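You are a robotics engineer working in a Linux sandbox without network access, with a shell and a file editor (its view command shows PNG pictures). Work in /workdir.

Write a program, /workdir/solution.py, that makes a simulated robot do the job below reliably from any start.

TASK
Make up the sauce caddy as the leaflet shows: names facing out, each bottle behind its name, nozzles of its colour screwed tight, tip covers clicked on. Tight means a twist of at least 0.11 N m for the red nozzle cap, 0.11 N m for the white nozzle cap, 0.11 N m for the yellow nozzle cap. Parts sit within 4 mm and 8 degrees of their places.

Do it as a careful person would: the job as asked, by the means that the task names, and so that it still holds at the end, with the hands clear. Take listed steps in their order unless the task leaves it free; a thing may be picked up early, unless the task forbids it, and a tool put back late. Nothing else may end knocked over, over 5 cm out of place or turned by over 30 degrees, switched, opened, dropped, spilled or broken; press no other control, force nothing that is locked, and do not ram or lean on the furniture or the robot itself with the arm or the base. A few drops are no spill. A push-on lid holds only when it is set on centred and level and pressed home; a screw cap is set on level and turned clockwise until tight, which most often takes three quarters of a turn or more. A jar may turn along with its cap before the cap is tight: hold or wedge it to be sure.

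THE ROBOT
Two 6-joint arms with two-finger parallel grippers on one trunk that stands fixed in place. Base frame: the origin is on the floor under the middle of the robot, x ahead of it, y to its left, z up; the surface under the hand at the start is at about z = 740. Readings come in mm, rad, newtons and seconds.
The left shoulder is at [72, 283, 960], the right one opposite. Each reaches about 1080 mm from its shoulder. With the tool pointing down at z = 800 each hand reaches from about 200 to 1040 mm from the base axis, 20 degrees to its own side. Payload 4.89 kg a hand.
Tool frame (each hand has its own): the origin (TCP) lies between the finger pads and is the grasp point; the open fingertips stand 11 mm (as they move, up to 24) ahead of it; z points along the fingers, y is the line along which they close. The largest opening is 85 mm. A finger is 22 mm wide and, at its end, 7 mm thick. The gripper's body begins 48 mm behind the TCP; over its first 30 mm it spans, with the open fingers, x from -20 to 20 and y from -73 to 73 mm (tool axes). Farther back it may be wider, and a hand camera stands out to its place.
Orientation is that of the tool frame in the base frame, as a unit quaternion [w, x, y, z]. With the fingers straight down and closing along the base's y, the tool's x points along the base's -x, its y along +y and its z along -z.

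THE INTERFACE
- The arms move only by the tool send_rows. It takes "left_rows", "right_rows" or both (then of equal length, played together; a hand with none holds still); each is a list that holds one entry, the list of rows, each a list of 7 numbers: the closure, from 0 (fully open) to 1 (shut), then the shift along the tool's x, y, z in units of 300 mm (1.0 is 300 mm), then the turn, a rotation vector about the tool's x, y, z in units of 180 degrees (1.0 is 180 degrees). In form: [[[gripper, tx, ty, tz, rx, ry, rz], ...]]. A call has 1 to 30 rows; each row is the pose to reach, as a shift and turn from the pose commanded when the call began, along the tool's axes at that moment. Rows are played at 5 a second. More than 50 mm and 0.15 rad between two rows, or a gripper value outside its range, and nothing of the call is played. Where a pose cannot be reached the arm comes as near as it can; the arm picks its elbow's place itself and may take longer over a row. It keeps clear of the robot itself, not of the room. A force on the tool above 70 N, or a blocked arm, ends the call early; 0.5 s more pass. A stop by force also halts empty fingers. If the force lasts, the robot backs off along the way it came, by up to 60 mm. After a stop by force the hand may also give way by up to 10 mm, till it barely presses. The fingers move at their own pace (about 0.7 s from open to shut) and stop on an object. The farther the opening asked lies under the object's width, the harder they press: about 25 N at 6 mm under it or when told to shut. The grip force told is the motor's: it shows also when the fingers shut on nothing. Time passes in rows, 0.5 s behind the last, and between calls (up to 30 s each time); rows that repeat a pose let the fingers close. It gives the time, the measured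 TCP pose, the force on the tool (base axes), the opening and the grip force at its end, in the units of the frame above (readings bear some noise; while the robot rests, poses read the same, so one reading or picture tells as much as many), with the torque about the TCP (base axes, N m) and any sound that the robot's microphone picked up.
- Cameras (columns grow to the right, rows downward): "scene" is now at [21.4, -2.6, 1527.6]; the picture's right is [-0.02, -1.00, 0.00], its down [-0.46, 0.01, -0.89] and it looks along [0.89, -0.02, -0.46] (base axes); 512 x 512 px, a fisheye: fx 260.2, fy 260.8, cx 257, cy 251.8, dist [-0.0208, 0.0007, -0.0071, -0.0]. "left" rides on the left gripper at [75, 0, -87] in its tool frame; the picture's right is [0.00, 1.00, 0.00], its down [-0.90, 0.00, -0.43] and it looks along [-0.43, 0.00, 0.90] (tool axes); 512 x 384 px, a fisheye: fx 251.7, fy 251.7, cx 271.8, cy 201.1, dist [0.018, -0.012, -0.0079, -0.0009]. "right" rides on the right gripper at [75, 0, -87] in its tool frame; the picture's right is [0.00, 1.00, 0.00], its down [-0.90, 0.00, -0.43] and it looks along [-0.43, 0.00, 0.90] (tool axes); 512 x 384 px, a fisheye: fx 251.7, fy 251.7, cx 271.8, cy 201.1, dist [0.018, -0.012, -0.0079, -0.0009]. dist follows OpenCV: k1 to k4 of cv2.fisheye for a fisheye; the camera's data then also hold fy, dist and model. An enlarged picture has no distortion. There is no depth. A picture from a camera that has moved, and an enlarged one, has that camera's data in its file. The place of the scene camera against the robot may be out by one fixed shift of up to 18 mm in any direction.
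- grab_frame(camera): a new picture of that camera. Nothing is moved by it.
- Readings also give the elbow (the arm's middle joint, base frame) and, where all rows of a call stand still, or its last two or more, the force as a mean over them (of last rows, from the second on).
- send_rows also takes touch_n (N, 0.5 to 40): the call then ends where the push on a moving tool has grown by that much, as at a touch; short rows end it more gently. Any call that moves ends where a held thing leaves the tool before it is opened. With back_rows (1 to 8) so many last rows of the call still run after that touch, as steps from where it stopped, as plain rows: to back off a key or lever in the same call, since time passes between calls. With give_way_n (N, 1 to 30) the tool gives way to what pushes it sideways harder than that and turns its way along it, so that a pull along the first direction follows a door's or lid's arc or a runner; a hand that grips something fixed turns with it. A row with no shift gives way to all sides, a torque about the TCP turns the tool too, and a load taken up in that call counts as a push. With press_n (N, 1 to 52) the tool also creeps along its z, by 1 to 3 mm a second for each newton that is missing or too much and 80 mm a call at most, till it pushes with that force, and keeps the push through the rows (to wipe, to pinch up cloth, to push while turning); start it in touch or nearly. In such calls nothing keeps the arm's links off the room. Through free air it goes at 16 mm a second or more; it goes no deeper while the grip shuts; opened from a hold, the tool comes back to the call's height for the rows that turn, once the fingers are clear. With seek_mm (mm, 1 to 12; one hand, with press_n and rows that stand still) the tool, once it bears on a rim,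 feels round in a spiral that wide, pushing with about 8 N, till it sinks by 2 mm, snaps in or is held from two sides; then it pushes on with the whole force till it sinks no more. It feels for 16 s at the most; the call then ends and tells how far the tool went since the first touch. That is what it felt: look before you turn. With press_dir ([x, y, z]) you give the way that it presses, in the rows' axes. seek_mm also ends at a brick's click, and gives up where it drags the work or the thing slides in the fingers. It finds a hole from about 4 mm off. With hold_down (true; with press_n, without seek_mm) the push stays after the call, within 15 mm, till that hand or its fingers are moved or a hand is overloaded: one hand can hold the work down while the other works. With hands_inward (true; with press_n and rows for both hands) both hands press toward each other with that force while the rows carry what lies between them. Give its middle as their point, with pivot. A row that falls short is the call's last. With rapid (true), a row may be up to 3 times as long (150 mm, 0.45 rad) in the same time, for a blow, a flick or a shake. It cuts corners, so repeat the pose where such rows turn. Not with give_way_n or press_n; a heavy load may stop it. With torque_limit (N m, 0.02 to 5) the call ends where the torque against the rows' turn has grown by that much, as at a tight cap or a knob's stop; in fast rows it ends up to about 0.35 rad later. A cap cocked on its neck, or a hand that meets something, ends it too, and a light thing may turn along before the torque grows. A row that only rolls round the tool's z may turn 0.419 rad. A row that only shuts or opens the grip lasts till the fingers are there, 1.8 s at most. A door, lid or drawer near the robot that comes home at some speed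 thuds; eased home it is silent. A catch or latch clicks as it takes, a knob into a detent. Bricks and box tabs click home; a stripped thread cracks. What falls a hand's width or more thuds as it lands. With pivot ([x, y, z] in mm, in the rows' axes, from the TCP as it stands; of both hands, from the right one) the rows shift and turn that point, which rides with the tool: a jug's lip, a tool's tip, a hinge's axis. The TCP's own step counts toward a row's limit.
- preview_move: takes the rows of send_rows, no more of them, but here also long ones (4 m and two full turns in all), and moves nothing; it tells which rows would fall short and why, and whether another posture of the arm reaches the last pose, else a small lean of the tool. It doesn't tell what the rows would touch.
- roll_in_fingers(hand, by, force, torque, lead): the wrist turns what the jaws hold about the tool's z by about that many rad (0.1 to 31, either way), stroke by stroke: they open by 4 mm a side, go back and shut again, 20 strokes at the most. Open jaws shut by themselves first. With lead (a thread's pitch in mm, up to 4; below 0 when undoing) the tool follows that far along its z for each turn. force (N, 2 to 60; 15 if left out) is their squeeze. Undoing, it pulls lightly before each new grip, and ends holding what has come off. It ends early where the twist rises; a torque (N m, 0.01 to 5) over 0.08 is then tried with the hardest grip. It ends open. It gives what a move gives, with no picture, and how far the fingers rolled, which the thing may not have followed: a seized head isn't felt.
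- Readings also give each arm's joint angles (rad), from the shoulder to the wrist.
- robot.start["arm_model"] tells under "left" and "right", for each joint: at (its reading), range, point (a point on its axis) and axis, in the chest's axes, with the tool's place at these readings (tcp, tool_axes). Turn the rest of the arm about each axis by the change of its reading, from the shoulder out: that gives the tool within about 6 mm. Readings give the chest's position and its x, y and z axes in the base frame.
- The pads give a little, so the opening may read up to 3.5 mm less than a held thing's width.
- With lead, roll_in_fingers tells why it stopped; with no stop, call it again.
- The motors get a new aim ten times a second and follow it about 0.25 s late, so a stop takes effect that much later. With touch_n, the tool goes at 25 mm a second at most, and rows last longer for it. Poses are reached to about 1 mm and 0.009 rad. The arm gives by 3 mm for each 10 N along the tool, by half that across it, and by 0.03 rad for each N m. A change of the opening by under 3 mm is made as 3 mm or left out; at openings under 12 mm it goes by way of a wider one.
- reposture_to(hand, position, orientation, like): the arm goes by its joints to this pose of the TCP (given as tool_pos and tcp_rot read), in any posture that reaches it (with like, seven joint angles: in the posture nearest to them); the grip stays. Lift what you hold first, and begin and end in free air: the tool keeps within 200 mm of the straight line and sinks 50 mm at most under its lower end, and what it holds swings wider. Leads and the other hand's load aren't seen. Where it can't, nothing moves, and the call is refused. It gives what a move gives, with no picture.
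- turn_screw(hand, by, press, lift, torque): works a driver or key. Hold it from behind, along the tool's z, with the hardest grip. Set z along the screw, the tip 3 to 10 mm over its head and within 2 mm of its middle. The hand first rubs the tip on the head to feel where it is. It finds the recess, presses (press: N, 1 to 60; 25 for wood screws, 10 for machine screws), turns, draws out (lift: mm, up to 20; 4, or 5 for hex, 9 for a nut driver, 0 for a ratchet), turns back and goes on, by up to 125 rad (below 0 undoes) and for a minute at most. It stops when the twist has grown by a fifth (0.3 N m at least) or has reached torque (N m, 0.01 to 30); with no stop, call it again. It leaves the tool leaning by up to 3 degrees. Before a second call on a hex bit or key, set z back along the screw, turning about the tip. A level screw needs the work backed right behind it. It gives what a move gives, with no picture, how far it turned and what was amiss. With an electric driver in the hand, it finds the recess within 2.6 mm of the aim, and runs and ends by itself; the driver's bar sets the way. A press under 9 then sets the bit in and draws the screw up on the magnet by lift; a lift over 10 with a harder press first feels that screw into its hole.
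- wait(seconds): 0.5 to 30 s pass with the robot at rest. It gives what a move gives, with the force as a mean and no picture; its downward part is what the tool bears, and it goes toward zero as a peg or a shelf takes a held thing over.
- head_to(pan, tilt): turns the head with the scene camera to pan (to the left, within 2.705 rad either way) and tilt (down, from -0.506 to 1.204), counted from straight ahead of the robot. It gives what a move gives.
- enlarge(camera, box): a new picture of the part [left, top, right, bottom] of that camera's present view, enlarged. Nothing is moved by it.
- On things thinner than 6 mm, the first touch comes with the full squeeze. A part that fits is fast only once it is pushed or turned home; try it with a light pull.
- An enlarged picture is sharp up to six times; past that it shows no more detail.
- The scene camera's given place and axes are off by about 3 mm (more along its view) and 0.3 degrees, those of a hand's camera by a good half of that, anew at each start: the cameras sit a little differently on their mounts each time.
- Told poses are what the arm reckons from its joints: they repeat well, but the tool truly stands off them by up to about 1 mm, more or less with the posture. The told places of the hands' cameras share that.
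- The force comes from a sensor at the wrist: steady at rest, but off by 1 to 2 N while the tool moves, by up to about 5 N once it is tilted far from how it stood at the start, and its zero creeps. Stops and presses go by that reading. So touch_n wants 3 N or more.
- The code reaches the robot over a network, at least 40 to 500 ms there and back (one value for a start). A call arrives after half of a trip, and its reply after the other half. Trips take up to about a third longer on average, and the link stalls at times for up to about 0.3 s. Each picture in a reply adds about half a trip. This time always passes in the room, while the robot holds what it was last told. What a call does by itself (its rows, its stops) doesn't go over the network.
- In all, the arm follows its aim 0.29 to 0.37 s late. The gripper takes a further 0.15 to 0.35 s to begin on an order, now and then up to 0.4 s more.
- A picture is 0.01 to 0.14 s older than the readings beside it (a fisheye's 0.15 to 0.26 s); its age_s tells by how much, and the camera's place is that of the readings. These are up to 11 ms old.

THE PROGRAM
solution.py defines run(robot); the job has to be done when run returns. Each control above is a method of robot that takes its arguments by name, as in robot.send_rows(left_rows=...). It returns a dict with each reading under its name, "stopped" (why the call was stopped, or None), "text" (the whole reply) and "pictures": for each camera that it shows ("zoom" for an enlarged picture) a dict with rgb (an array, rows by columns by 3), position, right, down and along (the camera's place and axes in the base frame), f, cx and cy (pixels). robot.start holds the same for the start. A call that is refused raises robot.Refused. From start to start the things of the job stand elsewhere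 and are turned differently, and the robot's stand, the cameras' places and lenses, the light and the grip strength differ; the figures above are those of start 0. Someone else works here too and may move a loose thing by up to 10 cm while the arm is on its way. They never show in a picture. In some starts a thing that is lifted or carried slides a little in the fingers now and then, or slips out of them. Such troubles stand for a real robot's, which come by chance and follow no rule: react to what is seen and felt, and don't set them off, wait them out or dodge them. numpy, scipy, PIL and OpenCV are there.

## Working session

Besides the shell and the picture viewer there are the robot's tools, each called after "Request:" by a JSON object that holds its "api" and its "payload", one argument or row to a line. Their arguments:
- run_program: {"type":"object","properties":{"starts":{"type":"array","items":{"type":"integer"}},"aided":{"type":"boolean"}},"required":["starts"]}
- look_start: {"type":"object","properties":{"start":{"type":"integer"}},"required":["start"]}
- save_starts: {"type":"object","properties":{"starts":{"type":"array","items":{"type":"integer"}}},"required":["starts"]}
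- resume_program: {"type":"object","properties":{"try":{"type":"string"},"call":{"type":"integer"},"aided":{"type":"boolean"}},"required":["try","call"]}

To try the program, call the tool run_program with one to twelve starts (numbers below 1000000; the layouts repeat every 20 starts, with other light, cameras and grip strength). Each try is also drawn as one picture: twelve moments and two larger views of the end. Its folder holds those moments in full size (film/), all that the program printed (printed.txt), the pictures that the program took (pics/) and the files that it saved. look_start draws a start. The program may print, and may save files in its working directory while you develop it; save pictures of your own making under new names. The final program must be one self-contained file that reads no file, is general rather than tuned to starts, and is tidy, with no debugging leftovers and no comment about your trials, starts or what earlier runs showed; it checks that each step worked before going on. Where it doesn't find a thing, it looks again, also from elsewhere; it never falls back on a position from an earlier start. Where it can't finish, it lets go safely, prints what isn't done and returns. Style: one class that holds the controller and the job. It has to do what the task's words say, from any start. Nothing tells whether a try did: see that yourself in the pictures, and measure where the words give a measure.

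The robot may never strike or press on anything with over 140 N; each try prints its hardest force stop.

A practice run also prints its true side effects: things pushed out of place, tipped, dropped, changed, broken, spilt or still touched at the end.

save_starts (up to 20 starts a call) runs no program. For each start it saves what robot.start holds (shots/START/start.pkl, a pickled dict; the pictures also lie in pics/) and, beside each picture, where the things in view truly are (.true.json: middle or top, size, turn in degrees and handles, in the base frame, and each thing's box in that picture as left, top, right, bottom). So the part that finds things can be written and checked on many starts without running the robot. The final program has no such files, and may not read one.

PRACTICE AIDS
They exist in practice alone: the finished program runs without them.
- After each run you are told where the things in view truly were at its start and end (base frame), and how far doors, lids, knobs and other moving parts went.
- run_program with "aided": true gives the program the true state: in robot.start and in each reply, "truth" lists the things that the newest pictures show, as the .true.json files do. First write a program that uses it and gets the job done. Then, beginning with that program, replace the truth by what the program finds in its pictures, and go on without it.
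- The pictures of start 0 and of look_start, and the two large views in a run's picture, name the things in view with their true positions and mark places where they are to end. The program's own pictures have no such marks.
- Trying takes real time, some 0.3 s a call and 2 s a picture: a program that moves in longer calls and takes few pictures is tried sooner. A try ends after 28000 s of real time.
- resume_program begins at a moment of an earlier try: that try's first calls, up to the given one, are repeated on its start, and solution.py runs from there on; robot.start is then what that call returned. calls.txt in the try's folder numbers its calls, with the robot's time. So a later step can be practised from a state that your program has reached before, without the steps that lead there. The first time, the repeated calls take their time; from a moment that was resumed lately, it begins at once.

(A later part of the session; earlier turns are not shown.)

```bash
cd /workdir; cat src/a_geom.py src/b_shapes.py
```

```text
"""Make up the sauce caddy: name strip, bottles, nozzle caps, tip covers, in the leaflet's order.

Lengths are in mm and angles in degrees unless a name says otherwise. A pose is a 4 x 4 matrix.
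"""
import itertools
from collections import namedtuple

import cv2
import numpy as np
from scipy.sparse import csr_matrix
from scipy.sparse.csgraph import dijkstra
from scipy.spatial import ConvexHull
from scipy.spatial.distance import cdist
from scipy.spatial.transform import Rotation

HANDS = ("right", "left")
COLOURS = ("red", "white", "yellow")
TABLE = 740.0
UP = np.array([0.0, 0.0, 1.0])


# ------------------------------------------------------------------ poses

def pose_at(xyz=(0, 0, 0), yaw=0.0, pitch=0.0):
    cy, sy = np.cos(np.radians(yaw)), np.sin(np.radians(yaw))
    cp, sp = np.cos(np.radians(pitch)), np.sin(np.radians(pitch))
    return np.array([[cy * cp, -sy, cy * sp, xyz[0]], [sy * cp, cy, sy * sp, xyz[1]],
                     [-sp, 0, cp, xyz[2]], [0, 0, 0, 1.0]])


def tool_at(xyz, yaw=0.0, tilt=0.0):
    """Fingers down and closing level. Tilt swings the fingertips toward the heading yaw; the camera is behind."""
    return pose_at(xyz, yaw, 180.0 - tilt)


def heading_of(vector):
    return np.degrees(np.arctan2(vector[1], vector[0]))


def yaw_of(pose):
    return heading_of(np.cross(pose[:3, 1], UP))


def tilt_of(tool):
    ahead = pose_at(yaw=yaw_of(tool))[:3, 0]
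    return np.degrees(np.arctan2(tool[:3, 2] @ ahead, -tool[2, 2]))


def lean_of(pose):
    return np.degrees(np.arccos(np.clip(pose[2, 2], -1, 1)))


def wrap(angle):
    return (angle + 180.0) % 360.0 - 180.0


def apply(pose, points):
    return np.asarray(points, float) @ pose[:3, :3].T + pose[:3, 3]


def shifted(pose, by):
    return pose_at(by) @ pose


def nudge(step):
    """Pose of a shift and a rotation vector (rad)."""
    pose = pose_at(step[:3])
    pose[:3, :3] = Rotation.from_rotvec(step[3:]).as_matrix()
    return pose


def swung(pose, axis, onto):
    """The pose turned about its origin the shortest way that brings one of its axes onto a direction."""
    turned = pose.copy()
    turned[:3, :3] = Rotation.align_vectors([onto], [pose[:3, axis]])[0].as_matrix() @ pose[:3, :3]
    return turned


def step_of(pose):
    return np.r_[pose[:3, 3], Rotation.from_matrix(pose[:3, :3]).as_rotvec()]


inv = np.linalg.inv
norm = np.linalg.norm


# ------------------------------------------------------------------ shapes of the parts
# A shape has convex "solids" (point clouds) and further "edges" (rows of point and tangent).

def ring(radius, z, count=36, x=0.0):
    angle = np.arange(count) * 2 * np.pi / count
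    return np.c_[x + radius * np.cos(angle), radius * np.sin(angle), np.full(count, float(z))]


def lathe(*profile):
    return np.vstack([ring(radius, z) for z, radius in profile])


def lattice(xs, ys, zs):
    return np.array(list(itertools.product(xs, ys, zs)), float)


def line(start, end, count):
    start, end = np.array(start, float), np.array(end, float)
    return np.c_[np.linspace(start, end, count), np.tile((end - start) / norm(end - start), (count, 1))]


def circle(radius, z, count=36, x=0.0):
    return np.c_[ring(radius, z, count, x), np.cross(UP, ring(1.0, 0, count))]


CADDY_HEIGHT, LEDGE_HEIGHT, CLIP_HEIGHT = 49.0, 10.0, 40.0
HOLE_PITCH, HOLE_RADIUS, HOLE_FLOOR = 72.0, 25.65, 9.0
STRIP_HEIGHT, STRIP_ON_REST, LABEL_PITCH = 55.0, 8.0, 67.3
BOTTLE_HEIGHT, CAP_HEIGHT, COVER_HEIGHT, COVER_RADIUS = 142.0, 47.0, 19.0, 7.1


def rims(holes):
    return np.vstack([circle(HOLE_RADIUS, CADDY_HEIGHT, x=HOLE_PITCH * k) for k in holes])


# The caddy, the strip, its rest and the leaflet: x runs left to right as seen from the front, y to the back.
CADDY = {"solids": [lattice((-114.8, 114.8), (-39.9, 39.9), (0, CADDY_HEIGHT)),
                    lattice((-114.8, 114.8), (-49.5, 0), (0, LEDGE_HEIGHT)),
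                    lattice((-113.5, -97), (-49.3, -40), (LEDGE_HEIGHT, CLIP_HEIGHT)),
                    lattice((97, 113.5), (-49.3, -40), (LEDGE_HEIGHT, CLIP_HEIGHT))],
         "edges": rims((-1, 0, 1))}
STRIP = {"solids": [lattice((-104, 104), (-2, 2), (0, STRIP_HEIGHT))],
         "edges": np.vstack([line((x, -1.3, STRIP_HEIGHT), (x, 1.3, STRIP_HEIGHT), 8) for x in (-104, 104)])}
REST = {"solids": [lattice((-65, 65), (-25, 25), (0, 8)), lattice((-65, 65), (-12, 12), (8, 26))]}
LEAFLET = {"solids": [np.vstack([lattice((-210, 210), (0, 193), (0,)), lattice((-210, 210), (96,), (265,))])]}
LEAFLET_FOOT = {"solids": [], "edges": np.vstack([
    line((190, 0, 0), (-190, 0, 0), 24), line((-210, 3, 8), (-210, 25, 69), 12), line((210, 25, 69), (210, 3, 8), 12)])}
LABELS = {"solids": [lattice((x - 28.3, x + 28.3), (-2,), (11.5, 45.3)) for x in (-LABEL_PITCH, 0, LABEL_PITCH)]}
BOTTLE = {"solids": [lathe((0, 22), (3, 25), (116, 25), (128, 16.9)), lathe((128, 16.9), (141, 16.9), (BOTTLE_HEIGHT, 16))]}
CAP = {"solids": [lathe((0, 20.8), (16.2, 20.8), (17, 20)), lathe((17, 8), (35, 4)),
                  lathe((35, 4), (45.5, 4), (CAP_HEIGHT, 2.6))]}
COVER = {"solids": [lathe((0, 6.5), (0.5, COVER_RADIUS), (16, COVER_RADIUS), (COVER_HEIGHT, 4.8))]}
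SHAPES = {"caddy": CADDY, "strip": STRIP, "rest": REST, "leaflet": LEAFLET, "bottle": BOTTLE, "cap": CAP, "cover": COVER}
OPEN_PADS = {"solids": [], "edges": np.vstack([
    part for s in (-1, 1) for part in (
        line((-11, s * 42.6, -22), (-11, s * 42.6, 4), 24), line((-6, s * 42.6, 11.1), (6, s * 42.6, 11.1), 14),
        line((11, s * 49.1, -1), (11, s * 49.1, 5), 8), line((9.4, s * 44, 9.5), (9.4, s * 48, 9.5), 8))])}


def kind_of(name):
    return name.split()[-1]


def shape_of(name):
    return SHAPES[kind_of(name)]


def middle_of(shape):
    corners = np.vstack(shape["solids"] or [shape["edges"][:, :3]])
    return (corners.min(0) + corners.max(0)) / 2


def centre_of(name, pose):
    return apply(pose, middle_of(shape_of(name)))


def bottom_of(name, pose):
    return apply(pose, np.vstack(shape_of(name)["solids"]))[:, 2].min()


def grounded(name, pose, height=0.0):
    return shifted(pose, (height - bottom_of(name, pose)) * UP)


def fallen(name, yaws, rolls=(90,)):
    """The poses at the origin in which a part may lie on its side, or the strip on a face."""
    if name == "strip":
        leans = [nudge(np.radians((0, 0, 0, roll, 0, 0))) for roll in rolls]
    else:
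        leans = [pose_at(pitch=pitch) for pitch in ((90, 120) if kind_of(name) == "cap" else (90,))]
    return [grounded(name, pose_at(yaw=yaw) @ lean) for lean in leans for yaw in yaws]


def is_flat(name, pose):
    return name == "strip" and lean_of(pose) > 45


def tip_ahead(opening):
    """How far the fingertips stand ahead of the TCP: they swing forward as they close."""
    return 11.1 + 57.2 * (np.cos(np.arcsin((opening / 2 - 5.1) / 57.2)) - np.cos(np.arcsin(37.5 / 57.2))) * 0.945


def finger_solids(opening):
    inner, tip = opening / 2, tip_ahead(opening)
    solids = [lattice((-20, 20), (-38, 38), (-48, -70))]
    for s in (-1, 1):
        solids.append(lattice((-11, 11), (s * inner, s * (inner + 7)), (tip, tip - 38)))
        solids.append(np.vstack([lattice((-8, 8), (s * (inner + 7), s * (inner + 13)), (tip - 17,)),
                                 lattice((-19, 19), (s * (inner + 1), s * (inner + 27)), (tip - 45,)),
                                 lattice((-19, 19), (s * 10, s * 70), (-68,))]))
    return solids
```

```bash
cd /workdir; cat src/c_vision.py src/d_find.py
```

```text
# ------------------------------------------------------------------ pictures
# A view is a picture without distortion: "camera" (pose: right, down, along), f, centre and rgb.

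def make_view(picture, camera):
    rgb = cv2.GaussianBlur(picture["rgb"].astype(np.float32), (0, 0), 0.9)
    total = rgb.sum(2) + 30.0
    tones = np.dstack([0.3 * np.log(total), (rgb[..., 0] - rgb[..., 1]) / total * 1.5,
                       (rgb[..., 1] - rgb[..., 2]) / total * 1.5])
    return {"camera": camera, "f": picture["f"], "centre": np.array([picture["cx"], picture["cy"]]),
            "rgb": rgb, "tones": tones.astype(np.float32)}


def camera_of(picture):
    camera = pose_at(picture["position"])
    camera[:3, :3] = Rotation.from_matrix(np.c_[picture["right"], picture["down"], picture["along"]]).as_matrix()
    return camera


def project(view, points):
    local = (np.asarray(points, float) - view["camera"][:3, 3]) @ view["camera"][:3, :3]
    return view["centre"] + view["f"] * local[..., :2] / np.maximum(local[..., 2:], 1.0)


def sample(image, pixels):
    pixels = np.asarray(pixels, np.float32)
    return cv2.remap(image, pixels[..., 0], pixels[..., 1], cv2.INTER_LINEAR)


def hull(pixels):
    """Indices of the corners of the convex outline, and the outward normal of each side."""
    corners = cv2.convexHull(pixels.astype(np.float32), returnPoints=False)[:, 0]
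    sides = np.roll(pixels[corners], -1, 0) - pixels[corners]
    return corners, np.c_[sides[:, 1], -sides[:, 0]] / (norm(sides, axis=1, keepdims=True) + 1e-9)


def outside_by(pixels, cloud):
    corners, normals = hull(cloud)
    return (pixels @ normals.T - (cloud[corners] * normals).sum(1)).max(1)


def contour(view, shape, pose, blockers=()):
    """Points of the shape's visible edges (in its own frame), their pixels and normals, and the visible share."""
    clouds = [project(view, apply(pose, solid)) for solid in shape["solids"]]
    spacing = max(2.5, np.ptp(np.vstack(clouds), axis=0).sum() / 80) if clouds else 0
    points, normals = [], []
    for solid, cloud in zip(shape["solids"], clouds):
        corners, outward = hull(cloud)
        loop = np.r_[corners, corners[0]]
        run = np.r_[0, np.cumsum(norm(np.diff(cloud[loop], axis=0), axis=1))]
        at = np.arange(spacing / 2, run[-1], spacing)
        found = np.c_[tuple(np.interp(at, run, solid[loop, k]) for k in range(3))]
        pixels = project(view, apply(pose, found))
        free = np.ones(len(at), bool)
        for other in clouds:
            if other is not cloud:
                free &= outside_by(pixels, other) > 1.0
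        points.append(found[free])
        normals.append(outward[np.searchsorted(run, at) - 1][free])
    if "edges" in shape:
        start, tangent = shape["edges"][:, :3], shape["edges"][:, 3:]
        along = project(view, apply(pose, start + 0.2 * tangent)) - project(view, apply(pose, start))
        points.append(start)
        normals.append(np.c_[along[:, 1], -along[:, 0]] / (norm(along, axis=1, keepdims=True) + 1e-9))
    points, normals = np.vstack(points), np.vstack(normals)
    world, eye = apply(pose, points), view["camera"][:3, 3]
    pixels = project(view, world)
    seen = ((pixels > 4) & (pixels < np.array(view["rgb"].shape[1::-1]) - 5)).all(1)
    for blocker in blockers:
        if ((blocker - eye) @ view["camera"][:3, 2]).min() > 5:
            behind = norm(world - eye, axis=1) > norm(blocker - eye, axis=1).min()
            seen &= ~behind | (outside_by(pixels, project(view, blocker)) > 3)
    return points[seen], pixels[seen], normals[seen], seen.sum() / max(1, len(seen))


def edge_offsets(view, pixels, normals, reach):
    """How far along each normal the clearest edge lies, and whether there is one."""
    steps = np.arange(-reach - 1.5, reach + 1.6, 0.5)
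    profile = sample(view["tones"], pixels[:, None] + normals[:, None] * steps[:, None])
    slope, steps = norm(profile[:, 4:] - profile[:, :-4], axis=2), steps[2:-2]
    before, middle, after = slope[:, :-2], slope[:, 1:-1], slope[:, 2:]
    peaks = middle * (middle >= before) * (middle >= after) * (1 - 0.5 * (steps[1:-1] / reach) ** 2)
    pick = np.arange(len(pixels)), peaks.argmax(1)
    bend = np.minimum(before[pick] - 2 * middle[pick] + after[pick], -1e-9)
    return steps[1:-1][pick[1]] + 0.25 * (before[pick] - after[pick]) / bend, peaks[pick] > 0.014


def best_shift(view, pixels, normals, reach):
    """Shift in the picture, within reach, that lays the contour best on edges, and the share of it that then does."""
    if "slopes" not in view:
        small = cv2.pyrDown(view["tones"])
        across, down = (cv2.Sobel(small, cv2.CV_32F, *order) / 4 for order in ((1, 0), (0, 1)))
        slopes = [norm(across * np.cos(a) + down * np.sin(a), axis=2) for a in np.arange(8) * np.pi / 8]
        view["slopes"] = [cv2.dilate((s * s / (s * s + 0.04 ** 2)).astype(np.float32), np.ones((3, 3))) + 0.3 * np.minimum(s, 0.3)
                          for s in slopes]
    half = int(reach / 2) + 1
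    padded = [np.pad(s, half + 1) for s in view["slopes"]]
    bins = np.round(np.arctan2(normals[:, 1], normals[:, 0]) * 8 / np.pi).astype(int) % 8
    score = sum(padded[b][v + 1:v + 2 * half + 2, u + 1:u + 2 * half + 2]
                for b, (u, v) in zip(bins, np.round(pixels / 2).astype(int))) / len(pixels)
    row, column = np.unravel_index(score.argmax(), score.shape)
    return 2.0 * np.array([column - half, row - half]), score.max()


def pixel_rates(view, pose, points, freedoms):
    """Pixel motion of the points for a unit of each freedom (rows of shift and turn in the shape's frame)."""
    here = project(view, apply(pose, points))
    return np.stack([(project(view, apply(pose @ nudge(f * 1e-3), points)) - here) * 1e3 for f in freedoms], -1)


def align(view, shape, pose, freedoms, search, blockers=()):
    """Slide the shape by up to search mm to where its contour matches; the first two freedoms do the sliding."""
    score = 0.0
    for reach in (search, search / 3):
        points, pixels, normals, _ = contour(view, shape, pose, blockers)
        if len(points) < 12:
            return pose, 0.0
        scale = view["f"] / norm(apply(pose, points.mean(0)) - view["camera"][:3, 3])
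        shift, score = best_shift(view, pixels, normals, min(200, reach * scale))
        rates = pixel_rates(view, pose, points, freedoms[:2]).mean(0)
        pose = pose @ nudge(np.linalg.lstsq(rates, shift, rcond=0.05)[0] @ freedoms[:2])
    return pose, score


def refine(views, shape, pose, freedoms, blockers=(), reaches=(9, 6, 4, 3, 2.5, 2.5)):
    """Fit the pose to the edges in the views. Each freedom is scaled to how far it is expected to go.

    Reaches count in pixels, or in quarters of a millimetre where those are larger.
    Returns the pose and the share of the visible contour that lies on an edge.
    """
    moved, match = np.zeros(len(freedoms)), 0.0
    for reach in reaches:
        rates, offsets, clear = [], [], []
        for view in views:
            points, pixels, normals, _ = contour(view, shape, pose, blockers)
            if len(points) >= 12:
                unit = max(1.0, 0.25 * view["f"] / norm(apply(pose, points.mean(0)) - view["camera"][:3, 3]))
                offset, found = edge_offsets(view, pixels, normals, reach * unit)
                rates.append(np.einsum("nk,nkf->nf", normals, pixel_rates(view, pose, points, freedoms)) / unit)
                offsets.append(offset / unit)
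                clear.append(found)
        if not rates:
            return pose, 0.0
        rates, offsets, clear = np.vstack(rates), np.concatenate(offsets), np.concatenate(clear)
        step = np.zeros(len(freedoms))
        for width in np.linspace(reach, max(0.7, reach / 4), 5):
            weighted = rates.T * clear / (1 + ((offsets - rates @ step) / width) ** 2) ** 2
            step = np.linalg.solve(weighted @ rates + np.eye(len(step)), weighted @ offsets - moved)
        pose, moved = pose @ nudge(step @ freedoms), moved + step
        match = np.mean(clear & (np.abs(offsets - rates @ step) < 1.5))
    return pose, match


def freedoms_of(pose, shifts=(), turns=(), about=None):
    """Freedoms of a shape at pose from shifts (mm) and turns (degrees, about a point) given in the base frame."""
    back = pose[:3, :3].T
    pivot = np.zeros(3) if about is None else apply(inv(pose), about)
    turns = [back @ np.radians(turn) for turn in turns]
    return np.array([np.r_[back @ shift, 0, 0, 0] for shift in shifts] + [np.r_[np.cross(pivot, t), t] for t in turns])


def calibrate(picture, mount):
    """The hand camera's true pose in the tool frame, from the outline of the open finger pads."""
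    view = make_view(picture, mount)
    turns = np.degrees(0.003) * mount[:3, :3].T
    freedoms = freedoms_of(np.eye(4), 2.5 * mount[:3, :3].T, turns, mount[:3, 3])
    starts = [align(view, OPEN_PADS, pose_at(depth * mount[:3, 2]), freedoms, 9) for depth in (-6, -3, 0, 3, 6)]
    pose, match = max((refine([view], OPEN_PADS, start, freedoms) for start, _ in starts), key=lambda fit: fit[1])
    return inv(pose) @ mount, match


# ------------------------------------------------------------------ finding things by their colour

def join_views(views):
    """One wide view from neighbouring views of one camera."""
    camera = pose_at(views[0]["camera"][:3, 3])
    camera[:3, :3] = Rotation.from_matrix([view["camera"][:3, :3] for view in views]).mean().as_matrix()
    wide = {"camera": camera, "f": views[0]["f"], "centre": np.array([600.0, 290.0])}
    rays = cast(wide, np.dstack(np.meshgrid(np.arange(1200.0), np.arange(580.0))))
    for key in ("rgb", "tones"):
        wide[key] = np.zeros((580, 1200, 3), np.float32)
    for view in views:
        pixels = project(view, camera[:3, 3] + 1000 * rays)
        inside = ((pixels > 0) & (pixels < np.array(view["rgb"].shape[1::-1]) - 1)).all(2)
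        for key in ("rgb", "tones"):
            wide[key][inside] = sample(view[key], pixels)[inside]
    return wide


def cast(view, pixels):
    local = (np.asarray(pixels, float) - view["centre"]) / view["f"]
    return local @ view["camera"][:3, :2].T + view["camera"][:3, 2]


def land(view, pixels, height):
    """Where the rays through the pixels reach a height."""
    rays, eye = cast(view, pixels), view["camera"][:3, 3]
    return eye + rays * (height - eye[2]) / np.minimum(rays[..., 2:], -1e-3)


def on_worktop(points):
    ahead, aside = points[..., 0], np.abs(points[..., 1])
    return (ahead > 330) & (ahead < 1200) & (aside < np.minimum(680, ahead + 120))


def silhouette(view, solids, grow=0):
    mask = np.zeros(view["rgb"].shape[:2], np.uint8)
    for solid in solids:
        if ((solid - view["camera"][:3, 3]) @ view["camera"][:3, 2]).min() > 5:
            pixels = project(view, solid)
            corners = np.round(pixels[hull(pixels)[0]]).astype(np.int32)
            cv2.fillConvexPoly(mask, corners, 1)
            if grow:
                cv2.polylines(mask, [corners], True, 1, 2 * grow)
    return mask > 0


def tints(view):
    """A mask for each colour, judged against the grey of the worktop."""
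    if "tints" not in view:
        rgb = view["rgb"]
        rows, columns = np.mgrid[:rgb.shape[0]:4, :rgb.shape[1]:4]
        spots, few = land(view, np.dstack([columns, rows]), TABLE), rgb[::4, ::4]
        grey = on_worktop(spots) & (few.min(2) > 0.6 * few.max(2)) & (few.mean(2) > 40)
        grey &= (spots[..., 0] > 550) & (spots[..., 0] < 1050) | (view["camera"][0, 3] > 200)
        rgb = (rgb + 1) / (np.median(few[grey], 0) if grey.any() else 100.0)
        hues = {"red": (0.36, 0.33), "yellow": (0.82, 0.25), "wood": (0.78, 0.56), "grey": (1.0, 0.95)}
        nearest = np.argmin([norm(rgb[..., 1:] / rgb[..., :1] - hue, axis=2) for hue in hues.values()], 0)
        masks, light = {name: nearest == k for k, name in enumerate(hues)}, rgb.mean(2)
        masks["white"] = masks["grey"] * np.clip((light - 1.15) / 0.2, 0, 1)
        masks["dark"] = np.clip((0.85 - rgb.max(2)) / 0.25, 0, 1)
        masks["grey"] = masks["grey"] * (1 - masks["white"] - masks["dark"])
        view["tints"] = masks
    return view["tints"]


def placed(view, pixel, shape, stance):
    """The pose on the worktop that has the shape's middle at the pixel; the stance is that pose at the origin."""
    middle = apply(stance, middle_of(shape))
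    return shifted(stance, land(view, pixel, TABLE + middle[2]) - middle)


def spot(view, shape, stances, inside, outside, region, slack=1.6):
    """The pose on the worktop, and its score, where evidence lies best just inside and outside the contour.

    Region tells where to try the stances, and slack how far off the contour may be.
    """
    reach, middle = int(view["f"] / 16), middle_of(shape)
    pad = 2 * reach
    inner, outer = np.pad(inside, pad), np.pad(outside, pad)

    def attempt(stance, pixel):
        pose = placed(view, pixel, shape, stance)
        _, pixels, normals, seen = contour(view, shape, pose)
        if seen < 0.4:
            return 0.0, stance, pixel
        margin = 0.6 + slack * view["f"] / norm(apply(pose, middle) - view["camera"][:3, 3])
        depths = np.resize([margin, 2.5 * margin], (len(pixels), 1))
        score = sum(image[v - reach:v + reach + 1, u - reach:u + reach + 1]
                    for image, side in ((inner, -depths), (outer, margin))
                    for u, v in np.round(pixels + np.clip(side, -reach, reach) * normals + pad).astype(int))
        row, column = np.unravel_index(cv2.GaussianBlur(score, (0, 0), 1).argmax(), score.shape)
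        return score[row, column] / len(pixels), stance, pixel + (column - reach, row - reach)

    pixels = np.argwhere(inside > 0.4)[:, ::-1]
    pixels = pixels[region(land(view, pixels, TABLE + apply(stances[0], middle)[2]))]
    cells, counts = np.unique(pixels // int(1.5 * reach), axis=0, return_counts=True)
    tried = [attempt(stance, pixel) for cell in cells[counts > 8]
             for pixel in [pixels[(pixels // int(1.5 * reach) == cell).all(1)].mean(0)] for stance in stances]
    tried = [attempt(stance, pixel) for _, stance, pixel in sorted(tried, key=lambda each: -each[0])[:8]]
    found = [(placed(view, pixel, shape, stance), score) for score, stance, pixel in tried]
    return max((each for each in found if region(apply(each[0], middle))), key=lambda each: each[1], default=(None, 0.0))


def detect(view, name, hidden=(), region=on_worktop, dropped=False):
    """Pose and score of the named thing in the view. Pixels of the hidden solids are no evidence."""
    colour, _, kind = name.rpartition(" ")
    masks, free = tints(view), ~silhouette(view, hidden, 3)
    own = sum(masks[tint] for tint in {"caddy": ["wood"], "leaflet": ["white"], "strip": COLOURS}.get(kind, [colour]))
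    inside, outside, slack = own - 0.5 * masks["grey"], -1.5 * own, 1.6
    shape, stances = {"solids": SHAPES[kind]["solids"]}, [np.eye(4)]
    if kind == "leaflet":
        shape, stances = LEAFLET_FOOT, [pose_at(yaw=yaw) for yaw in range(-126, -53, 4)]
    elif kind == "caddy":
        stances = [pose_at(yaw=yaw) for yaw in range(0, 360, 4)]
    elif kind == "strip" and dropped:
        stances = fallen(name, range(0, 180, 5), (90, 60, 120, 0))
        inside, outside, slack = masks["dark"] - 0.5 * masks["grey"], -masks["dark"], 3.0
    elif kind == "strip":
        shape, stances = LABELS, [pose_at((0, 0, STRIP_ON_REST), yaw) for yaw in range(-150, -29, 5)]
        inside, outside = 0.5 * (own - masks["dark"] - masks["grey"]), 1.2 * masks["dark"] - 0.6
    elif kind == "cover" or dropped:
        stances += fallen(name, range(0, 360, 40) if kind == "cap" else range(0, 180, 12 if kind == "bottle" else 20))
    return spot(view, shape, stances, np.float32(inside * free), np.float32(outside * free), region, slack)
```

```bash
cd /workdir; cat src/e_reach.py; sed -n 1,330p src/f_job.py
```

```text
# ------------------------------------------------------------------ reach and clearance
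# Hands and loads are sets of balls (rows of x, y, z, radius). A stance is x, y, z, yaw, tilt of a tool.

FAR = 40.0


def shoulder_of(hand):
    return np.array([60.0, 420.0 if hand == "left" else -420.0, 960.0])


def posture(hand, tools):
    """For each tool pose: the strain of the arm (infinite out of reach) and the balls of wrist and forearm."""
    shoulder, along, closing = shoulder_of(hand), tools[:, :3, 2], tools[:, :3, 1]
    side = np.sign(shoulder[1])
    wrist = tools[:, :3, 3] - 242 * along
    away = wrist - shoulder
    swing = np.arctan2(away[:, 1], away[:, 0]) + side * np.arcsin(134 / np.maximum(norm(away[:, :2], axis=1), 135))
    outward = np.c_[np.cos(swing), np.sin(swing), 0 * swing]
    lateral = np.cross(UP, outward)
    link = np.cross(along, lateral)
    link /= norm(link, axis=1, keepdims=True) + 1e-9
    roll = np.degrees(np.arctan2((closing * link).sum(1), (closing * np.cross(link, along)).sum(1)))
    fold = np.degrees(np.arcsin(np.clip(side * (along * lateral).sum(1), -1, 1)))
    knuckle = wrist - 100 * link
    fore = knuckle + 134 * side * lateral
    span = norm(fore - shoulder, axis=1)
    used = np.abs(np.c_[roll / 167, (span - 525) / 280, (fold + 7) / 62])
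    strain = np.where(used.max(1) < 1, 0.3 * used[:, 0] + (used ** 8).sum(1), np.inf)
    rise = np.arcsin((fore - shoulder)[:, 2] / span) + np.arccos(np.clip((span ** 2 + 26800) / (850 * span), -1, 1))
    elbow = shoulder + 425 * (outward * np.cos(rise)[:, None] + UP * np.sin(rise)[:, None])
    centres = np.stack([wrist, knuckle] + [fore + share * (elbow - fore) for share in (0, 0.2, 0.4, 0.6)], 1)
    return strain, np.dstack([centres, np.broadcast_to([60, 80, 72, 60, 60, 60], centres.shape[:2])])


def hand_balls(opening):
    inner, tip, wide = opening / 2, tip_ahead(opening), 42 + opening / 8
    balls = [(0, 0, -95, 42), (0, 0, -130, 42), (0, 0, -165, 44), (0, 0, -200, 48), (75, 0, -103, 31), (-42, 0, -98, 29),
             (-42, 0, -125, 29), (0, 0, -66, 22)]
    for s in (-1, 1):
        balls += [(x, s * (inner + 3.5), tip - z, 3.5) for x in (-7.5, 7.5) for z in (3.5, 11)]
        balls += [(x, s * (inner + 7), tip - z, 7) for x in (-4.5, 4.5) for z in (20, 30)]
        balls += [(x, s * (inner + 14), tip - 45, 13) for x in (-6, 6)]
        balls += [(0, s * (inner / 2 + wide / 2), tip - 64, 20), (0, s * wide, -70, 21)]
    return np.array(balls)


def load_balls(shape, pose):
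    corners = np.vstack(shape["solids"])
    points = lattice(*[np.linspace(low, high, int((high - low) / 28) + 2) for low, high in zip(corners.min(0), corners.max(0))])
    return np.c_[apply(pose, points), np.zeros(len(points))]


def carried(tools, balls):
    centres = balls[:, :3] @ tools[:, :3, :3].transpose(0, 2, 1) + tools[:, None, :3, 3]
    return np.dstack([centres, np.broadcast_to(balls[:, 3], centres.shape[:2])])


def least_gap(balls, low, high, distance):
    """For each set of balls the gap, up to FAR, to something in the box from low to high."""
    flat = balls.reshape(-1, 4)
    near = np.flatnonzero(flat[:, 2] - flat[:, 3] < high[2] + FAR)
    for k in (0, 1):
        near = near[np.abs(flat[near, k] - (low[k] + high[k]) / 2) - flat[near, 3] < (high[k] - low[k]) / 2 + FAR]
    gaps = np.full(len(balls), FAR)
    np.minimum.at(gaps, near // balls.shape[1], distance(flat[near, :3]) - flat[near, 3])
    return gaps


def gap_to(balls, shape, pose):
    if "planes" not in shape:
        shape["planes"] = [np.unique(ConvexHull(solid).equations.round(3), axis=0) for solid in shape["solids"]]

    def distance(points):
        local, distances = apply(inv(pose), points), []
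        for solid, planes in zip(shape["solids"], shape["planes"]):
            boxed = norm(np.maximum(0, np.maximum(solid.min(0) - local, local - solid.max(0))), axis=1)
            flat = (local @ planes[:, :3].T + planes[:, 3]).max(1)
            distances.append(np.where(flat > 0, np.maximum(flat, boxed), flat))
        return np.min(distances, 0)

    corners = apply(pose, np.vstack(shape["solids"]))
    return least_gap(balls, corners.min(0), corners.max(0), distance)


def gap_between(balls, others):
    centres, radii = others[:, :3], others[:, 3:]
    return least_gap(balls, (centres - radii).min(0), (centres + radii).max(0),
                     lambda points: (cdist(centres, points) - radii).min(0))


def stance_of(hand, tool):
    """The tool's stance, with the yaw unwrapped the way that the wrist can roll."""
    away = tool[:2, 3] - 242 * tool[:2, 2] - shoulder_of(hand)[:2]
    facing = heading_of(away) + np.degrees(np.sign(shoulder_of(hand)[1]) * 134 / norm(away))
    return np.r_[tool[:3, 3], facing + wrap(yaw_of(tool) - facing), tilt_of(tool)]


def tools_of(stances):
    stances = np.reshape(stances, (-1, 5))
    tools = np.tile(np.eye(4), (len(stances), 1, 1))
    tools[:, :3, :3] = Rotation.from_euler("ZY", stances[:, 3:] * (1, -1) + (0, 180), degrees=True).as_matrix()
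    tools[:, :3, 3] = stances[:, :3]
    return tools


def eased(rows):
    """Shares of a move of that many full rows, starting and ending gently."""
    speeds = np.minimum(np.minimum(*[np.arange(1, int(rows) + 4)[::way] for way in (1, -1)]) / 3, 1)
    return np.cumsum(speeds) / speeds.sum() if rows > 0.4 else np.ones(1)


def effort_of(changes, pace):
    """How many rows the changes of stance take."""
    return np.maximum(norm(changes[..., :3], axis=-1) / pace, norm(changes[..., 3:], axis=-1) / 7)


def paced(way, pace):
    """The tool poses along a way through stances, call by call."""
    run = np.r_[0, np.cumsum(effort_of(np.diff(way, axis=0), pace))]
    calls = int(run[-1] / 20) + 1
    for call in range(calls):
        at = (call + eased(run[-1] / calls)) * run[-1] / calls
        yield tools_of(np.transpose([np.interp(at, run, column) for column in np.transpose(way)]))


def stances_round(start, end, turning):
    """A grid of stances round the straight way: along it, aside and in height; and where its ends are in the grid.

    Turning gives the yaw and tilt as shares of the way, each with its values.
    """
    shares, angles = turning
    level = (end - start)[:2] if norm((end - start)[:2]) > 1 else np.array([1.0, 0.0])
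    count = int(max(norm(level) / 30, norm(np.diff(angles, axis=0), axis=1).sum() / 9)) + 2
    beyond = np.array([30, 60, 90]) / norm(level)
    along = np.r_[-beyond[::-1], np.linspace(0, 1, count), 1 + beyond]
    heights = np.unique(np.r_[start[2], end[2], TABLE + np.array([55, 80, 105, 130, 160, 190, 220, 255, 295, 345, 400])])
    grid = np.zeros((len(along), 15, len(heights), 5))
    grid[..., :2] = start[:2] + along[:, None, None, None] * level
    grid[..., :2] += np.arange(-7, 8)[:, None, None] * 30 * np.array([-level[1], level[0]]) / norm(level)
    grid[..., 2] = heights
    grid[..., 3:] = np.transpose([np.interp(along, shares, column) for column in np.transpose(angles)])[:, None, None]
    return grid, (3, 7, np.searchsorted(heights, start[2])), (count + 2, 7, np.searchsorted(heights, end[2]))


def turnings(start, end):
    """Ways to get from one yaw and tilt to the other: evenly, by way of fingers down, late, early."""
    first, last = start[3:], end[3:]
    yield (0, 1), (first, last)
    yield (0, 0.3, 0.7, 1), (first, first * (1, 0), last * (1, 0), last)
    yield (0, 0.6, 1), (first, first, last)
    yield (0, 0.4, 1), (first, last, last)


def cheapest_way(grid, tolls, first, last):
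    """The stances from the first place in the grid to the last for the least toll, corners rounded; or None."""
    index, stances = np.arange(tolls.size).reshape(tolls.shape), grid.reshape(-1, 5)
    padded = np.pad(np.where(np.isfinite(tolls), index, -1), 1, constant_values=-1)
    blocks = np.lib.stride_tricks.sliding_window_view(padded, (3, 3, 3)).reshape(-1, 27)[:, 13:]
    here, there = np.repeat(blocks[:, 0], 13), blocks[:, 1:].ravel()
    here, there = here[(here >= 0) & (there >= 0)], there[(here >= 0) & (there >= 0)]
    weights = (tolls.ravel()[here] + tolls.ravel()[there]) * (effort_of(stances[here] - stances[there], 25) + 1e-3)
    graph = csr_matrix((weights, (here, there)), (tolls.size, tolls.size))
    before = dijkstra(graph, directed=False, indices=index[last], return_predecessors=True)[1]
    path = [index[first]]
    while before[path[-1]] >= 0:
        path.append(before[path[-1]])
    if path[-1] != index[last]:
        return None
    way = stances[path]
    way[1:-1] = (way[:-2] + 2 * way[1:-1] + way[2:]) / 4
    return way

# ------------------------------------------------------------------ the job

# How a part is held: its width, the opening to come in with, the height of the straight way up from it, the holds
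# that serve to mount it, and further ones for setting it upright. A hold is the tool's tilt and the place (x, z)
# of the fingertips in the part's frame, and a cost.
Grip = namedtuple("Grip", "width opening lift holds righting")
GRIPS = {
    "strip": Grip(4, 28, 45, [(0, -8, 42, 0), (15, -18, 45, 2), (-15, 0, 45, 2), (30, -18, 47, 4), (-30, 0, 47, 4)], []),
    "flat strip": Grip(55, 70, 40, [], [(tilt, x, 0.3 + abs(tilt) / 9, abs(tilt) / 8)
                                        for tilt in (0, 12, -12, 24) for x in (-85, -62, 62, 85)]),
    "bottle": Grip(50, 78, 70, [(0, 0, 85, 0), (10, 3, 85, 0.7), (20, 6, 86, 1.2), (30, 9, 87, 2)],
                   [(48, 12, 78, 1), (60, 12, 72, 0.5), (72, 12, 72, 1), (-54, -12, 76, 1.5)]),
    "cap": Grip(41.5, 64, 55, [(0, 0, 2.5, 0), (12, 0, 4.5, 1), (24, 2, 6.5, 2)],
                [(50, 6, 5, 1), (65, 8, 6, 0.5), (80, 9, 7, 0.5), (-65, -8, 6, 1), (-80, -9, 7, 1)]),
    "cover": Grip(14, 34, 35, [(0, 0, 2.5, 0), (15, 0, 5, 1), (30, 1, 7.5, 2), (45, -2, 1.7, 0.3), (60, 0.3, 3.3, 0),
                               (75, 2.9, 8.8, 0.2), (90, 5.8, 9.5, 0.5), (-75, -2.9, 8.8, 1), (-90, -5.8, 9.5, 1)], [])}
# How a lying part is slid about: the opening, how far the fingertips are over its middle, and whether they pinch it.
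SHUNTS = {"strip": [(14, 3, False)], "bottle": [(64, -10, True), (28, 21, False)],
          "cap": [(62, -12, True)], "cover": [(30, -2, True), (6, 7, False)]}
Grasp = namedtuple("Grasp", "cost hand hold tool")
Load = namedtuple("Load", "name grip hold pose width")

MOUNT = pose_at((75, 0, -87), 0, -25.5) @ pose_at(yaw=90)
PARKED = {"left": tool_at((450, 650, 1120)), "right": tool_at((450, -650, 1120))}
PARTS = [f"{colour} {kind}" for kind in ("bottle", "cap", "cover") for colour in COLOURS]
SLOT = pose_at((0, -42.5, LEDGE_HEIGHT))
CAP_SEAT, COVER_SEAT, HOLD_WAY = 128.5, 37.0, 70.0
SNUG_NM, TIGHT_NM = 0.2, 0.28
X, Y = np.eye(3)[:2]


def other_hand(hand):
    return HANDS[1 - HANDS.index(hand)]


def grip_of(name, pose):
    return GRIPS["flat strip" if is_flat(name, pose) else kind_of(name)]


def frame_of(name, pose):
    """The frame in which holds are given: the part's own, or for a flat strip a level one under its middle."""
    if not is_flat(name, pose):
        return pose
    frame = pose_at(centre_of(name, pose), heading_of(pose[:3, 0]), -np.degrees(np.arcsin(pose[2, 0])))
    return frame @ pose_at(bottom_of(name, inv(frame) @ pose) * UP)


def pinched(name, pose):
    """How a part at that pose in the tool frame sits once the pads have squared and centred it."""
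    if name == "strip" and abs(pose[1, 1]) > 0.7:
        squared = swung(pose, 1, pose[1, 1] * Y)
    else:
        axis = 0 if name == "strip" else 2
        squared = swung(pose, axis, pose[:3, axis] * (1, 0, 1))
    return shifted(squared, centre_of(name, pose) * (1, 0, 1) - centre_of(name, squared))


class Trouble(Exception):
    """A step did not work. The things named have to be found anew before it is tried again."""

    def __init__(self, why, *lost):
        super().__init__(why)
        self.lost = lost


class CaddyMaker:
    def __init__(self, robot):
        self.robot, self.state = robot, robot.start
        self.closures = dict.fromkeys(HANDS, 0.0)
        self.mounts = dict.fromkeys(HANDS, MOUNT)
        self.loads = dict.fromkeys(HANDS)
        self.poses = {}
        self.mounted = set()
        self.holes = {}
        self.dropped = set()
        self.strip_ran = Y
        self.seen_at = []

    # -------------------------------------------------------------- moving

    def tool(self, hand):
        w, *xyz = self.state[hand + "_tcp_rot"]
        tool = pose_at(self.state[hand + "_tool_pos"])
        tool[:3, :3] = Rotation.from_quat([*xyz, w]).as_matrix()
        return tool

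    def width(self, hand):
        return self.state[hand + "_grip_width"]

    def heard(self, sound):
        return sound in str(self.state.get("heard"))

    def send(self, hand, steps, **options):
        """Play one call of steps (shift and turn in the tool's axes); tells why it stopped, if it did."""
        rows = [[self.closures[hand], *(step[:3] / 300).tolist(), *(step[3:] / np.pi).tolist()] for step in steps]
        self.state = self.robot.send_rows(**{hand + "_rows": [rows]}, **options)
        note_reply(self, hand, options)  #D
        load = self.loads[hand]
        if load and (abs(self.width(hand) - load.width) > 1.5 or "left the tool" in str(self.state["stopped"])):
            self.loads[hand] = load._replace(width=self.width(hand))
            raise Trouble(f"the {load.name} slipped", load.name)
        return self.state["stopped"]

    def follow(self, hand, way, pace=40):
        """Go through the stances in free air: gently with a load, and with an upright bottle ready to stop at a touch."""
        load = self.loads[hand]
        guard = {"touch_n": 4} if load and kind_of(load.name) == "bottle" and np.ptp(np.array(way)[:, 4]) < 35 else {}
        for tools in paced(way, 22 if load else pace):
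            back = inv(self.tool(hand))
            if self.send(hand, [step_of(back @ tool) for tool in tools], **guard):
                raise Trouble(f"the {hand} arm was stopped on its way", *[load.name] if load else [])
            if norm(self.tool(hand)[:3, 3] - tools[-1][:3, 3]) > 8:
                raise Trouble(f"the {hand} arm fell short")

    def straight(self, hand, goal, pace=25.0, **options):
        step = step_of(inv(self.tool(hand)) @ goal)
        shares = eased(max(norm(step[:3]) / pace, norm(step[3:]) / 0.1))
        return self.send(hand, np.outer(np.r_[shares, 1], step), **options)

    def settle(self, hand, goal, pace=25.0):
        """Go straight to a pose nearby and trim away what the arm misses it by."""
        for _ in range(3):
            miss = step_of(inv(self.tool(hand)) @ goal)
            if norm(miss[:3]) < 0.25 and norm(miss[3:]) < 0.002:
                return
            if self.straight(hand, goal, pace) or norm(self.tool(hand)[:3, 3] - goal[:3, 3]) > 4:
                raise Trouble(f"the {hand} hand did not get to its place")

    def touch(self, hand, by, force, pace=4.0):
        """Shift the tool till it pushes with the force; tells whether it did."""
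        return bool(self.straight(hand, shifted(self.tool(hand), by), max(pace, norm(by) / 25), touch_n=force))

    def rise(self, hand, height):
        if self.straight(hand, shifted(self.tool(hand), height * UP), 15.0):
            raise Trouble(f"the {hand} hand was stopped going up")

    def set_opening(self, hand, opening):
        self.closures[hand] = float(1 - opening / 85)
        self.send(hand, np.zeros((2, 6)))

    def balls(self, hand, tools, opening, load=None):
        """Strain of the arm, and all that moves with it, at each of the tool poses."""
        riding = hand_balls(opening)
        if load:
            riding = np.vstack([riding, load_balls(shape_of(load.name), load.pose)])
        strain, arm = posture(hand, tools)
        return strain, np.concatenate([carried(tools, riding), arm], 1)

    def room(self, hand, tools, opening, load=None, but=(), others=None):
        """Strain, gap to the things (and to other balls) and height over the worktop at each of the tool poses."""
        strain, balls = self.balls(hand, tools, opening, load)
        gaps = [gap_to(balls, shape_of(name), pose) for name, pose in self.poses.items() if name not in but]
        gaps.append(np.minimum(FAR, 800 - (np.abs(balls[..., 1]) + balls[..., 3]).max(1)))
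        if others is not None:
            gaps.append(gap_between(balls, others))
        return strain, np.min(gaps, 0), (balls[..., 2] - balls[..., 3]).min(1) - TABLE

    def costs(self, hand, tools, opening, away, but=()):
        """How awkward it is to reach each of the tool poses and to go straight away from it by the given shift."""
        ways = np.stack([tools] * 4)
        ways[..., :3, 3] += np.array([0, 0.15, 0.45, 1])[:, None, None] * away
        strain, gaps, heights = self.room(hand, ways.reshape(-1, 4, 4), opening, but=but)
        costs = np.where((gaps > 0) & (heights > 0), strain + 4 * np.maximum(0, 1 - gaps / 15) ** 2, np.inf)
        return costs.reshape(4, -1).max(0)

    def travel(self, hand, goal, alone=True):
        """Go to the pose: an empty hand high over the things, a load no higher than it has to be.

        Alone, the other hand is parked first.
        """
        other = other_hand(hand)
        if alone:
            self.park(other)
        start, end = stance_of(hand, self.tool(hand)), stance_of(hand, goal)
        others = self.balls(other, self.tool(other)[None], self.width(other), self.loads[other])[1][0]
        load, opening = self.loads[hand], self.width(hand)
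        if effort_of(end - start, 40) < 2:
            strain, gaps, _ = self.room(hand, tools_of(np.linspace(start, end, 7)), opening, load, others=others)
            if gaps.min() > min(10, gaps[0], gaps[-1]) - 1:
                return self.follow(hand, [start, end])
        for turning in turnings(start, end):
            grid, first, last = stances_round(start, end, turning)
            strain, gaps, heights = (np.reshape(values, grid.shape[:3])
                                     for values in self.room(hand, tools_of(grid), opening, load, others=others))
            tolls = 1 + strain / 2 + 30 * (np.maximum(0, 1 - gaps / 28) ** 2 + np.maximum(0, 1 - heights / 28) ** 2)
            tolls += heights / 25 if load else 6 * np.maximum(0, 1 - heights / 160)
            gaps = np.minimum(gaps, heights)
            tolls[gaps < min(10, gaps[first], gaps[last]) - 1] = np.inf
            tolls[first] = 1
            way = cheapest_way(grid, tolls, first, last)
            if way is not None:
                return self.follow(hand, way)
        raise Trouble(f"the {hand} arm has no free way")

    def park(self, hand):
        if norm(self.tool(hand)[:3, 3] - PARKED[hand][:3, 3]) > 20:
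            load = self.loads[hand]
            tilt = tilt_of(self.tool(hand)) if load and kind_of(load.name) == "bottle" else 0
            self.travel(hand, tool_at(PARKED[hand][:3, 3], 0, tilt), alone=False)

    # -------------------------------------------------------------- looking

    def zoom(self, hand, point, radius):
        """An enlarged picture of the hand's camera that shows the ball of that radius round the point."""
        lens, local = self.robot.start["pictures"][hand], apply(inv(self.tool(hand) @ MOUNT), point)
        aside = norm(local[:2]) + 1e-9
        centre = np.array([lens["cx"], lens["cy"]]) + lens["f"] * np.arctan2(aside, local[2]) * local[:2] / aside
        size = np.array(lens["rgb"].shape[1::-1])
        half = np.clip(lens["f"] * np.arctan(radius / norm(local)), 42, size[1] / 2)
        centre = np.clip(centre, half, size - half)
        return self.robot.enlarge(camera=hand, box=np.r_[centre - half, centre + half].tolist())["pictures"]["zoom"]

    def look(self, hand, point, radius):
        picture = self.zoom(hand, point, radius)
        tool = camera_of(picture) @ inv(MOUNT)
        tool[:3, 3] = self.tool(hand)[:3, 3]
        note_view(self, hand, tool @ self.mounts[hand])  #D
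        return make_view(picture, tool @ self.mounts[hand])

    def calibrate(self, hand):
        self.set_opening(hand, 85)
        for yaw in (0, 40, -40):
            self.travel(hand, PARKED[hand] @ pose_at(yaw=yaw), alone=False)
            mount, match = calibrate(self.zoom(hand, self.tool(hand)[:3, 3], 59), MOUNT)
            note("calibrated", hand, mount[:3, 3], match)  #D
            if match > 0.7:
                self.mounts[hand] = mount
                return

    def overview(self):
        """The whole worktop from the head, with the arms out of the way."""
        for hand in HANDS:
            self.park(hand)
        self.state = self.robot.head_to(pan=0.0, tilt=0.82)
        lens = self.robot.start["pictures"]["scene"]
        boxes = [[lens["cx"] + left, lens["cy"] - 85, lens["cx"] + left + 179, lens["cy"] + 94] for left in (-177, -2)]
        pictures = [self.robot.enlarge(camera="scene", box=box)["pictures"]["zoom"] for box in boxes]
        return join_views([make_view(picture, camera_of(picture)) for picture in pictures])

    def solids(self, but=()):
        """All that may hide something: the things and the fingers with what they hold."""
        found = [apply(pose, solid) for name, pose in self.poses.items() if name not in but for solid in shape_of(name)["solids"]]
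        for hand, load in self.loads.items():
            found += [apply(self.tool(hand), solid) for solid in finger_solids(self.width(hand))]
            if load and load.name not in but:
                found += [apply(self.tool(hand) @ load.pose, solid) for solid in shape_of(load.name)["solids"]]
        return found

    def view_from_above(self, point, distance, radius, slant=0, but=(), sides=()):
        """Bring a hand's camera over the point, with a free line of sight and if possible to one of the sides, and look."""
        choices = []
        for hand in HANDS:
            load = self.loads[hand]
            tilts = [tilt_of(self.tool(hand))] if load else (-12, 0, 12, 24, 36)
            stances = list(itertools.product(range(-120, 121, 20), tilts))
            tools = np.array([tool_at(point, yaw, tilt) @ pose_at((-20, 0, -distance)) for yaw, tilt in stances])
            strain, gaps, heights = self.room(hand, tools, self.width(hand), load)
            eyes = (tools @ MOUNT)[:, None, :3, 3]
            sight = point + (eyes - point) * np.linspace(0.05, 0.7, 14)[:, None]
            sight = np.dstack([sight, np.zeros(sight.shape[:2])])
            clear = np.min([gap_to(sight, shape_of(name), pose) for name, pose in self.poses.items() if name not in but]
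                           + [np.full(len(tools), 40)], 0)
            costs = strain + np.abs(np.array(stances)[:, 1] - slant) / 40 + 2 * np.clip(1 - clear / 15, 0, 1)
            if len(sides):
                costs += np.maximum(0, 3 - ((eyes[:, 0] - point) @ np.transpose(sides)).max(1) / 45)
            costs += 3 * bool(load) + norm(tools[:, :3, 3] - self.tool(hand)[:3, 3], axis=1) / 1500
            choices += [(cost, hand, tool) for cost, tool, free in zip(costs, tools, (gaps > 20) & (heights > 50)) if free]
        cost, hand, tool = min(choices, key=lambda choice: choice[0], default=(np.inf, None, None))
        if np.isinf(cost):
            return None
        if not self.loads[hand] and self.width(hand) < 80:
            self.set_opening(hand, 85)
        self.travel(hand, tool)
        return self.look(hand, point, radius)

    def fit(self, views, name, pose, search=0.0, spread=3.0):
        """Refit the pose of a thing that is at rest; gives it with the share of matching edges."""
        shape, shifts = shape_of(name), [spread * X, spread * Y, 0.3 * UP]
        turns = [] if " " in name and lean_of(pose) < 45 else [spread * UP * (3 if " " in name else 0.5)]
        if is_flat(name, pose):
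            shifts[2], turns = spread * UP, turns + [2 * spread * pose[:3, 0], 0.7 * spread * pose[:3, 2]]
        freedoms = freedoms_of(pose, shifts, turns, centre_of(name, pose))
        blockers = self.solids(but=[name] if is_flat(name, pose) else [name, "rest"])
        fits = [refine(views, shape, pose, freedoms, blockers, reaches=(4, 3, 2.5, 2.5)),
                refine(views, shape, align(views[-1], shape, pose, freedoms, search, blockers)[0], freedoms, blockers)]
        return max(fits, key=lambda fit: fit[1])

    def remember(self, name, pose):
        """Note a thing's pose, and with it the poses of what belongs to it."""
        if name == "caddy":
            for part in self.mounted:
                self.poses[part] = pose @ inv(self.poses[name]) @ self.poses[part]
        if name == "strip" and name not in self.mounted | self.dropped:
            self.poses["rest"] = shifted(pose, -STRIP_ON_REST * UP)
        self.poses[name] = pose
        self.seen_at.append(pose[:2, 3])

    def hidden_from(self, name):
        return [name, "rest"] if name == "strip" and name not in self.dropped else [name]

    def inspect(self, name, guess):
        """Look for a thing round a pose with a hand's camera, and measure it; tells whether it is there."""
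        kind, point, but, dropped = kind_of(name), centre_of(name, guess), self.hidden_from(name), name in self.dropped
        sides = {"caddy": [-guess[:3, 1], guess[:3, 1]], "strip": [-guess[:3, 1]]}.get(kind, ())
        distance, radius, slant = {"caddy": (190, 190, 20), "strip": (170, 170, 30), "bottle": (170, 130, 5)}.get(kind, (110, 75, 0))
        if dropped and kind == "strip":
            sides, distance, slant = (), 200, -12
        view = self.view_from_above(point, distance, radius, slant, but, sides)
        if view is None:
            return False
        pose, score = detect(view, name, self.solids(but), lambda spots: norm((spots - point)[..., :2], axis=-1) < radius, dropped)
        if score < 0.35:
            note("inspect", name, "not seen", score)  #D
            return False
        options = [pose, pose @ pose_at(yaw=180)] if kind == "caddy" else [pose]
        if kind == "cover" or dropped:
            yaws = heading_of(pose[:3, 0]) + np.zeros(1) if kind == "strip" else yaw_of(pose) + np.arange(0, 360, 30)
            stances = [pose_at(yaw=yaws[0])] + fallen(name, yaws, range(30, 151, 15))
            options = [placed(view, project(view, centre_of(name, pose)), shape_of(name), stance) for stance in stances]
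        fits = [self.fit([view], name, option, search=8) for option in options]
        pose, match = max(fits, key=lambda fit: fit[1])
        note_pose(self, "inspect", name, pose, score, np.sort([f[1] for f in fits])[::-1][:4])  #D
        if match < 0.5:
            return False
        if kind == "strip" and dropped:
            pose = self.face_of(view, pose)
        elif kind == "strip":
            self.read_names(view, pose)
        self.remember(name, pose)
```

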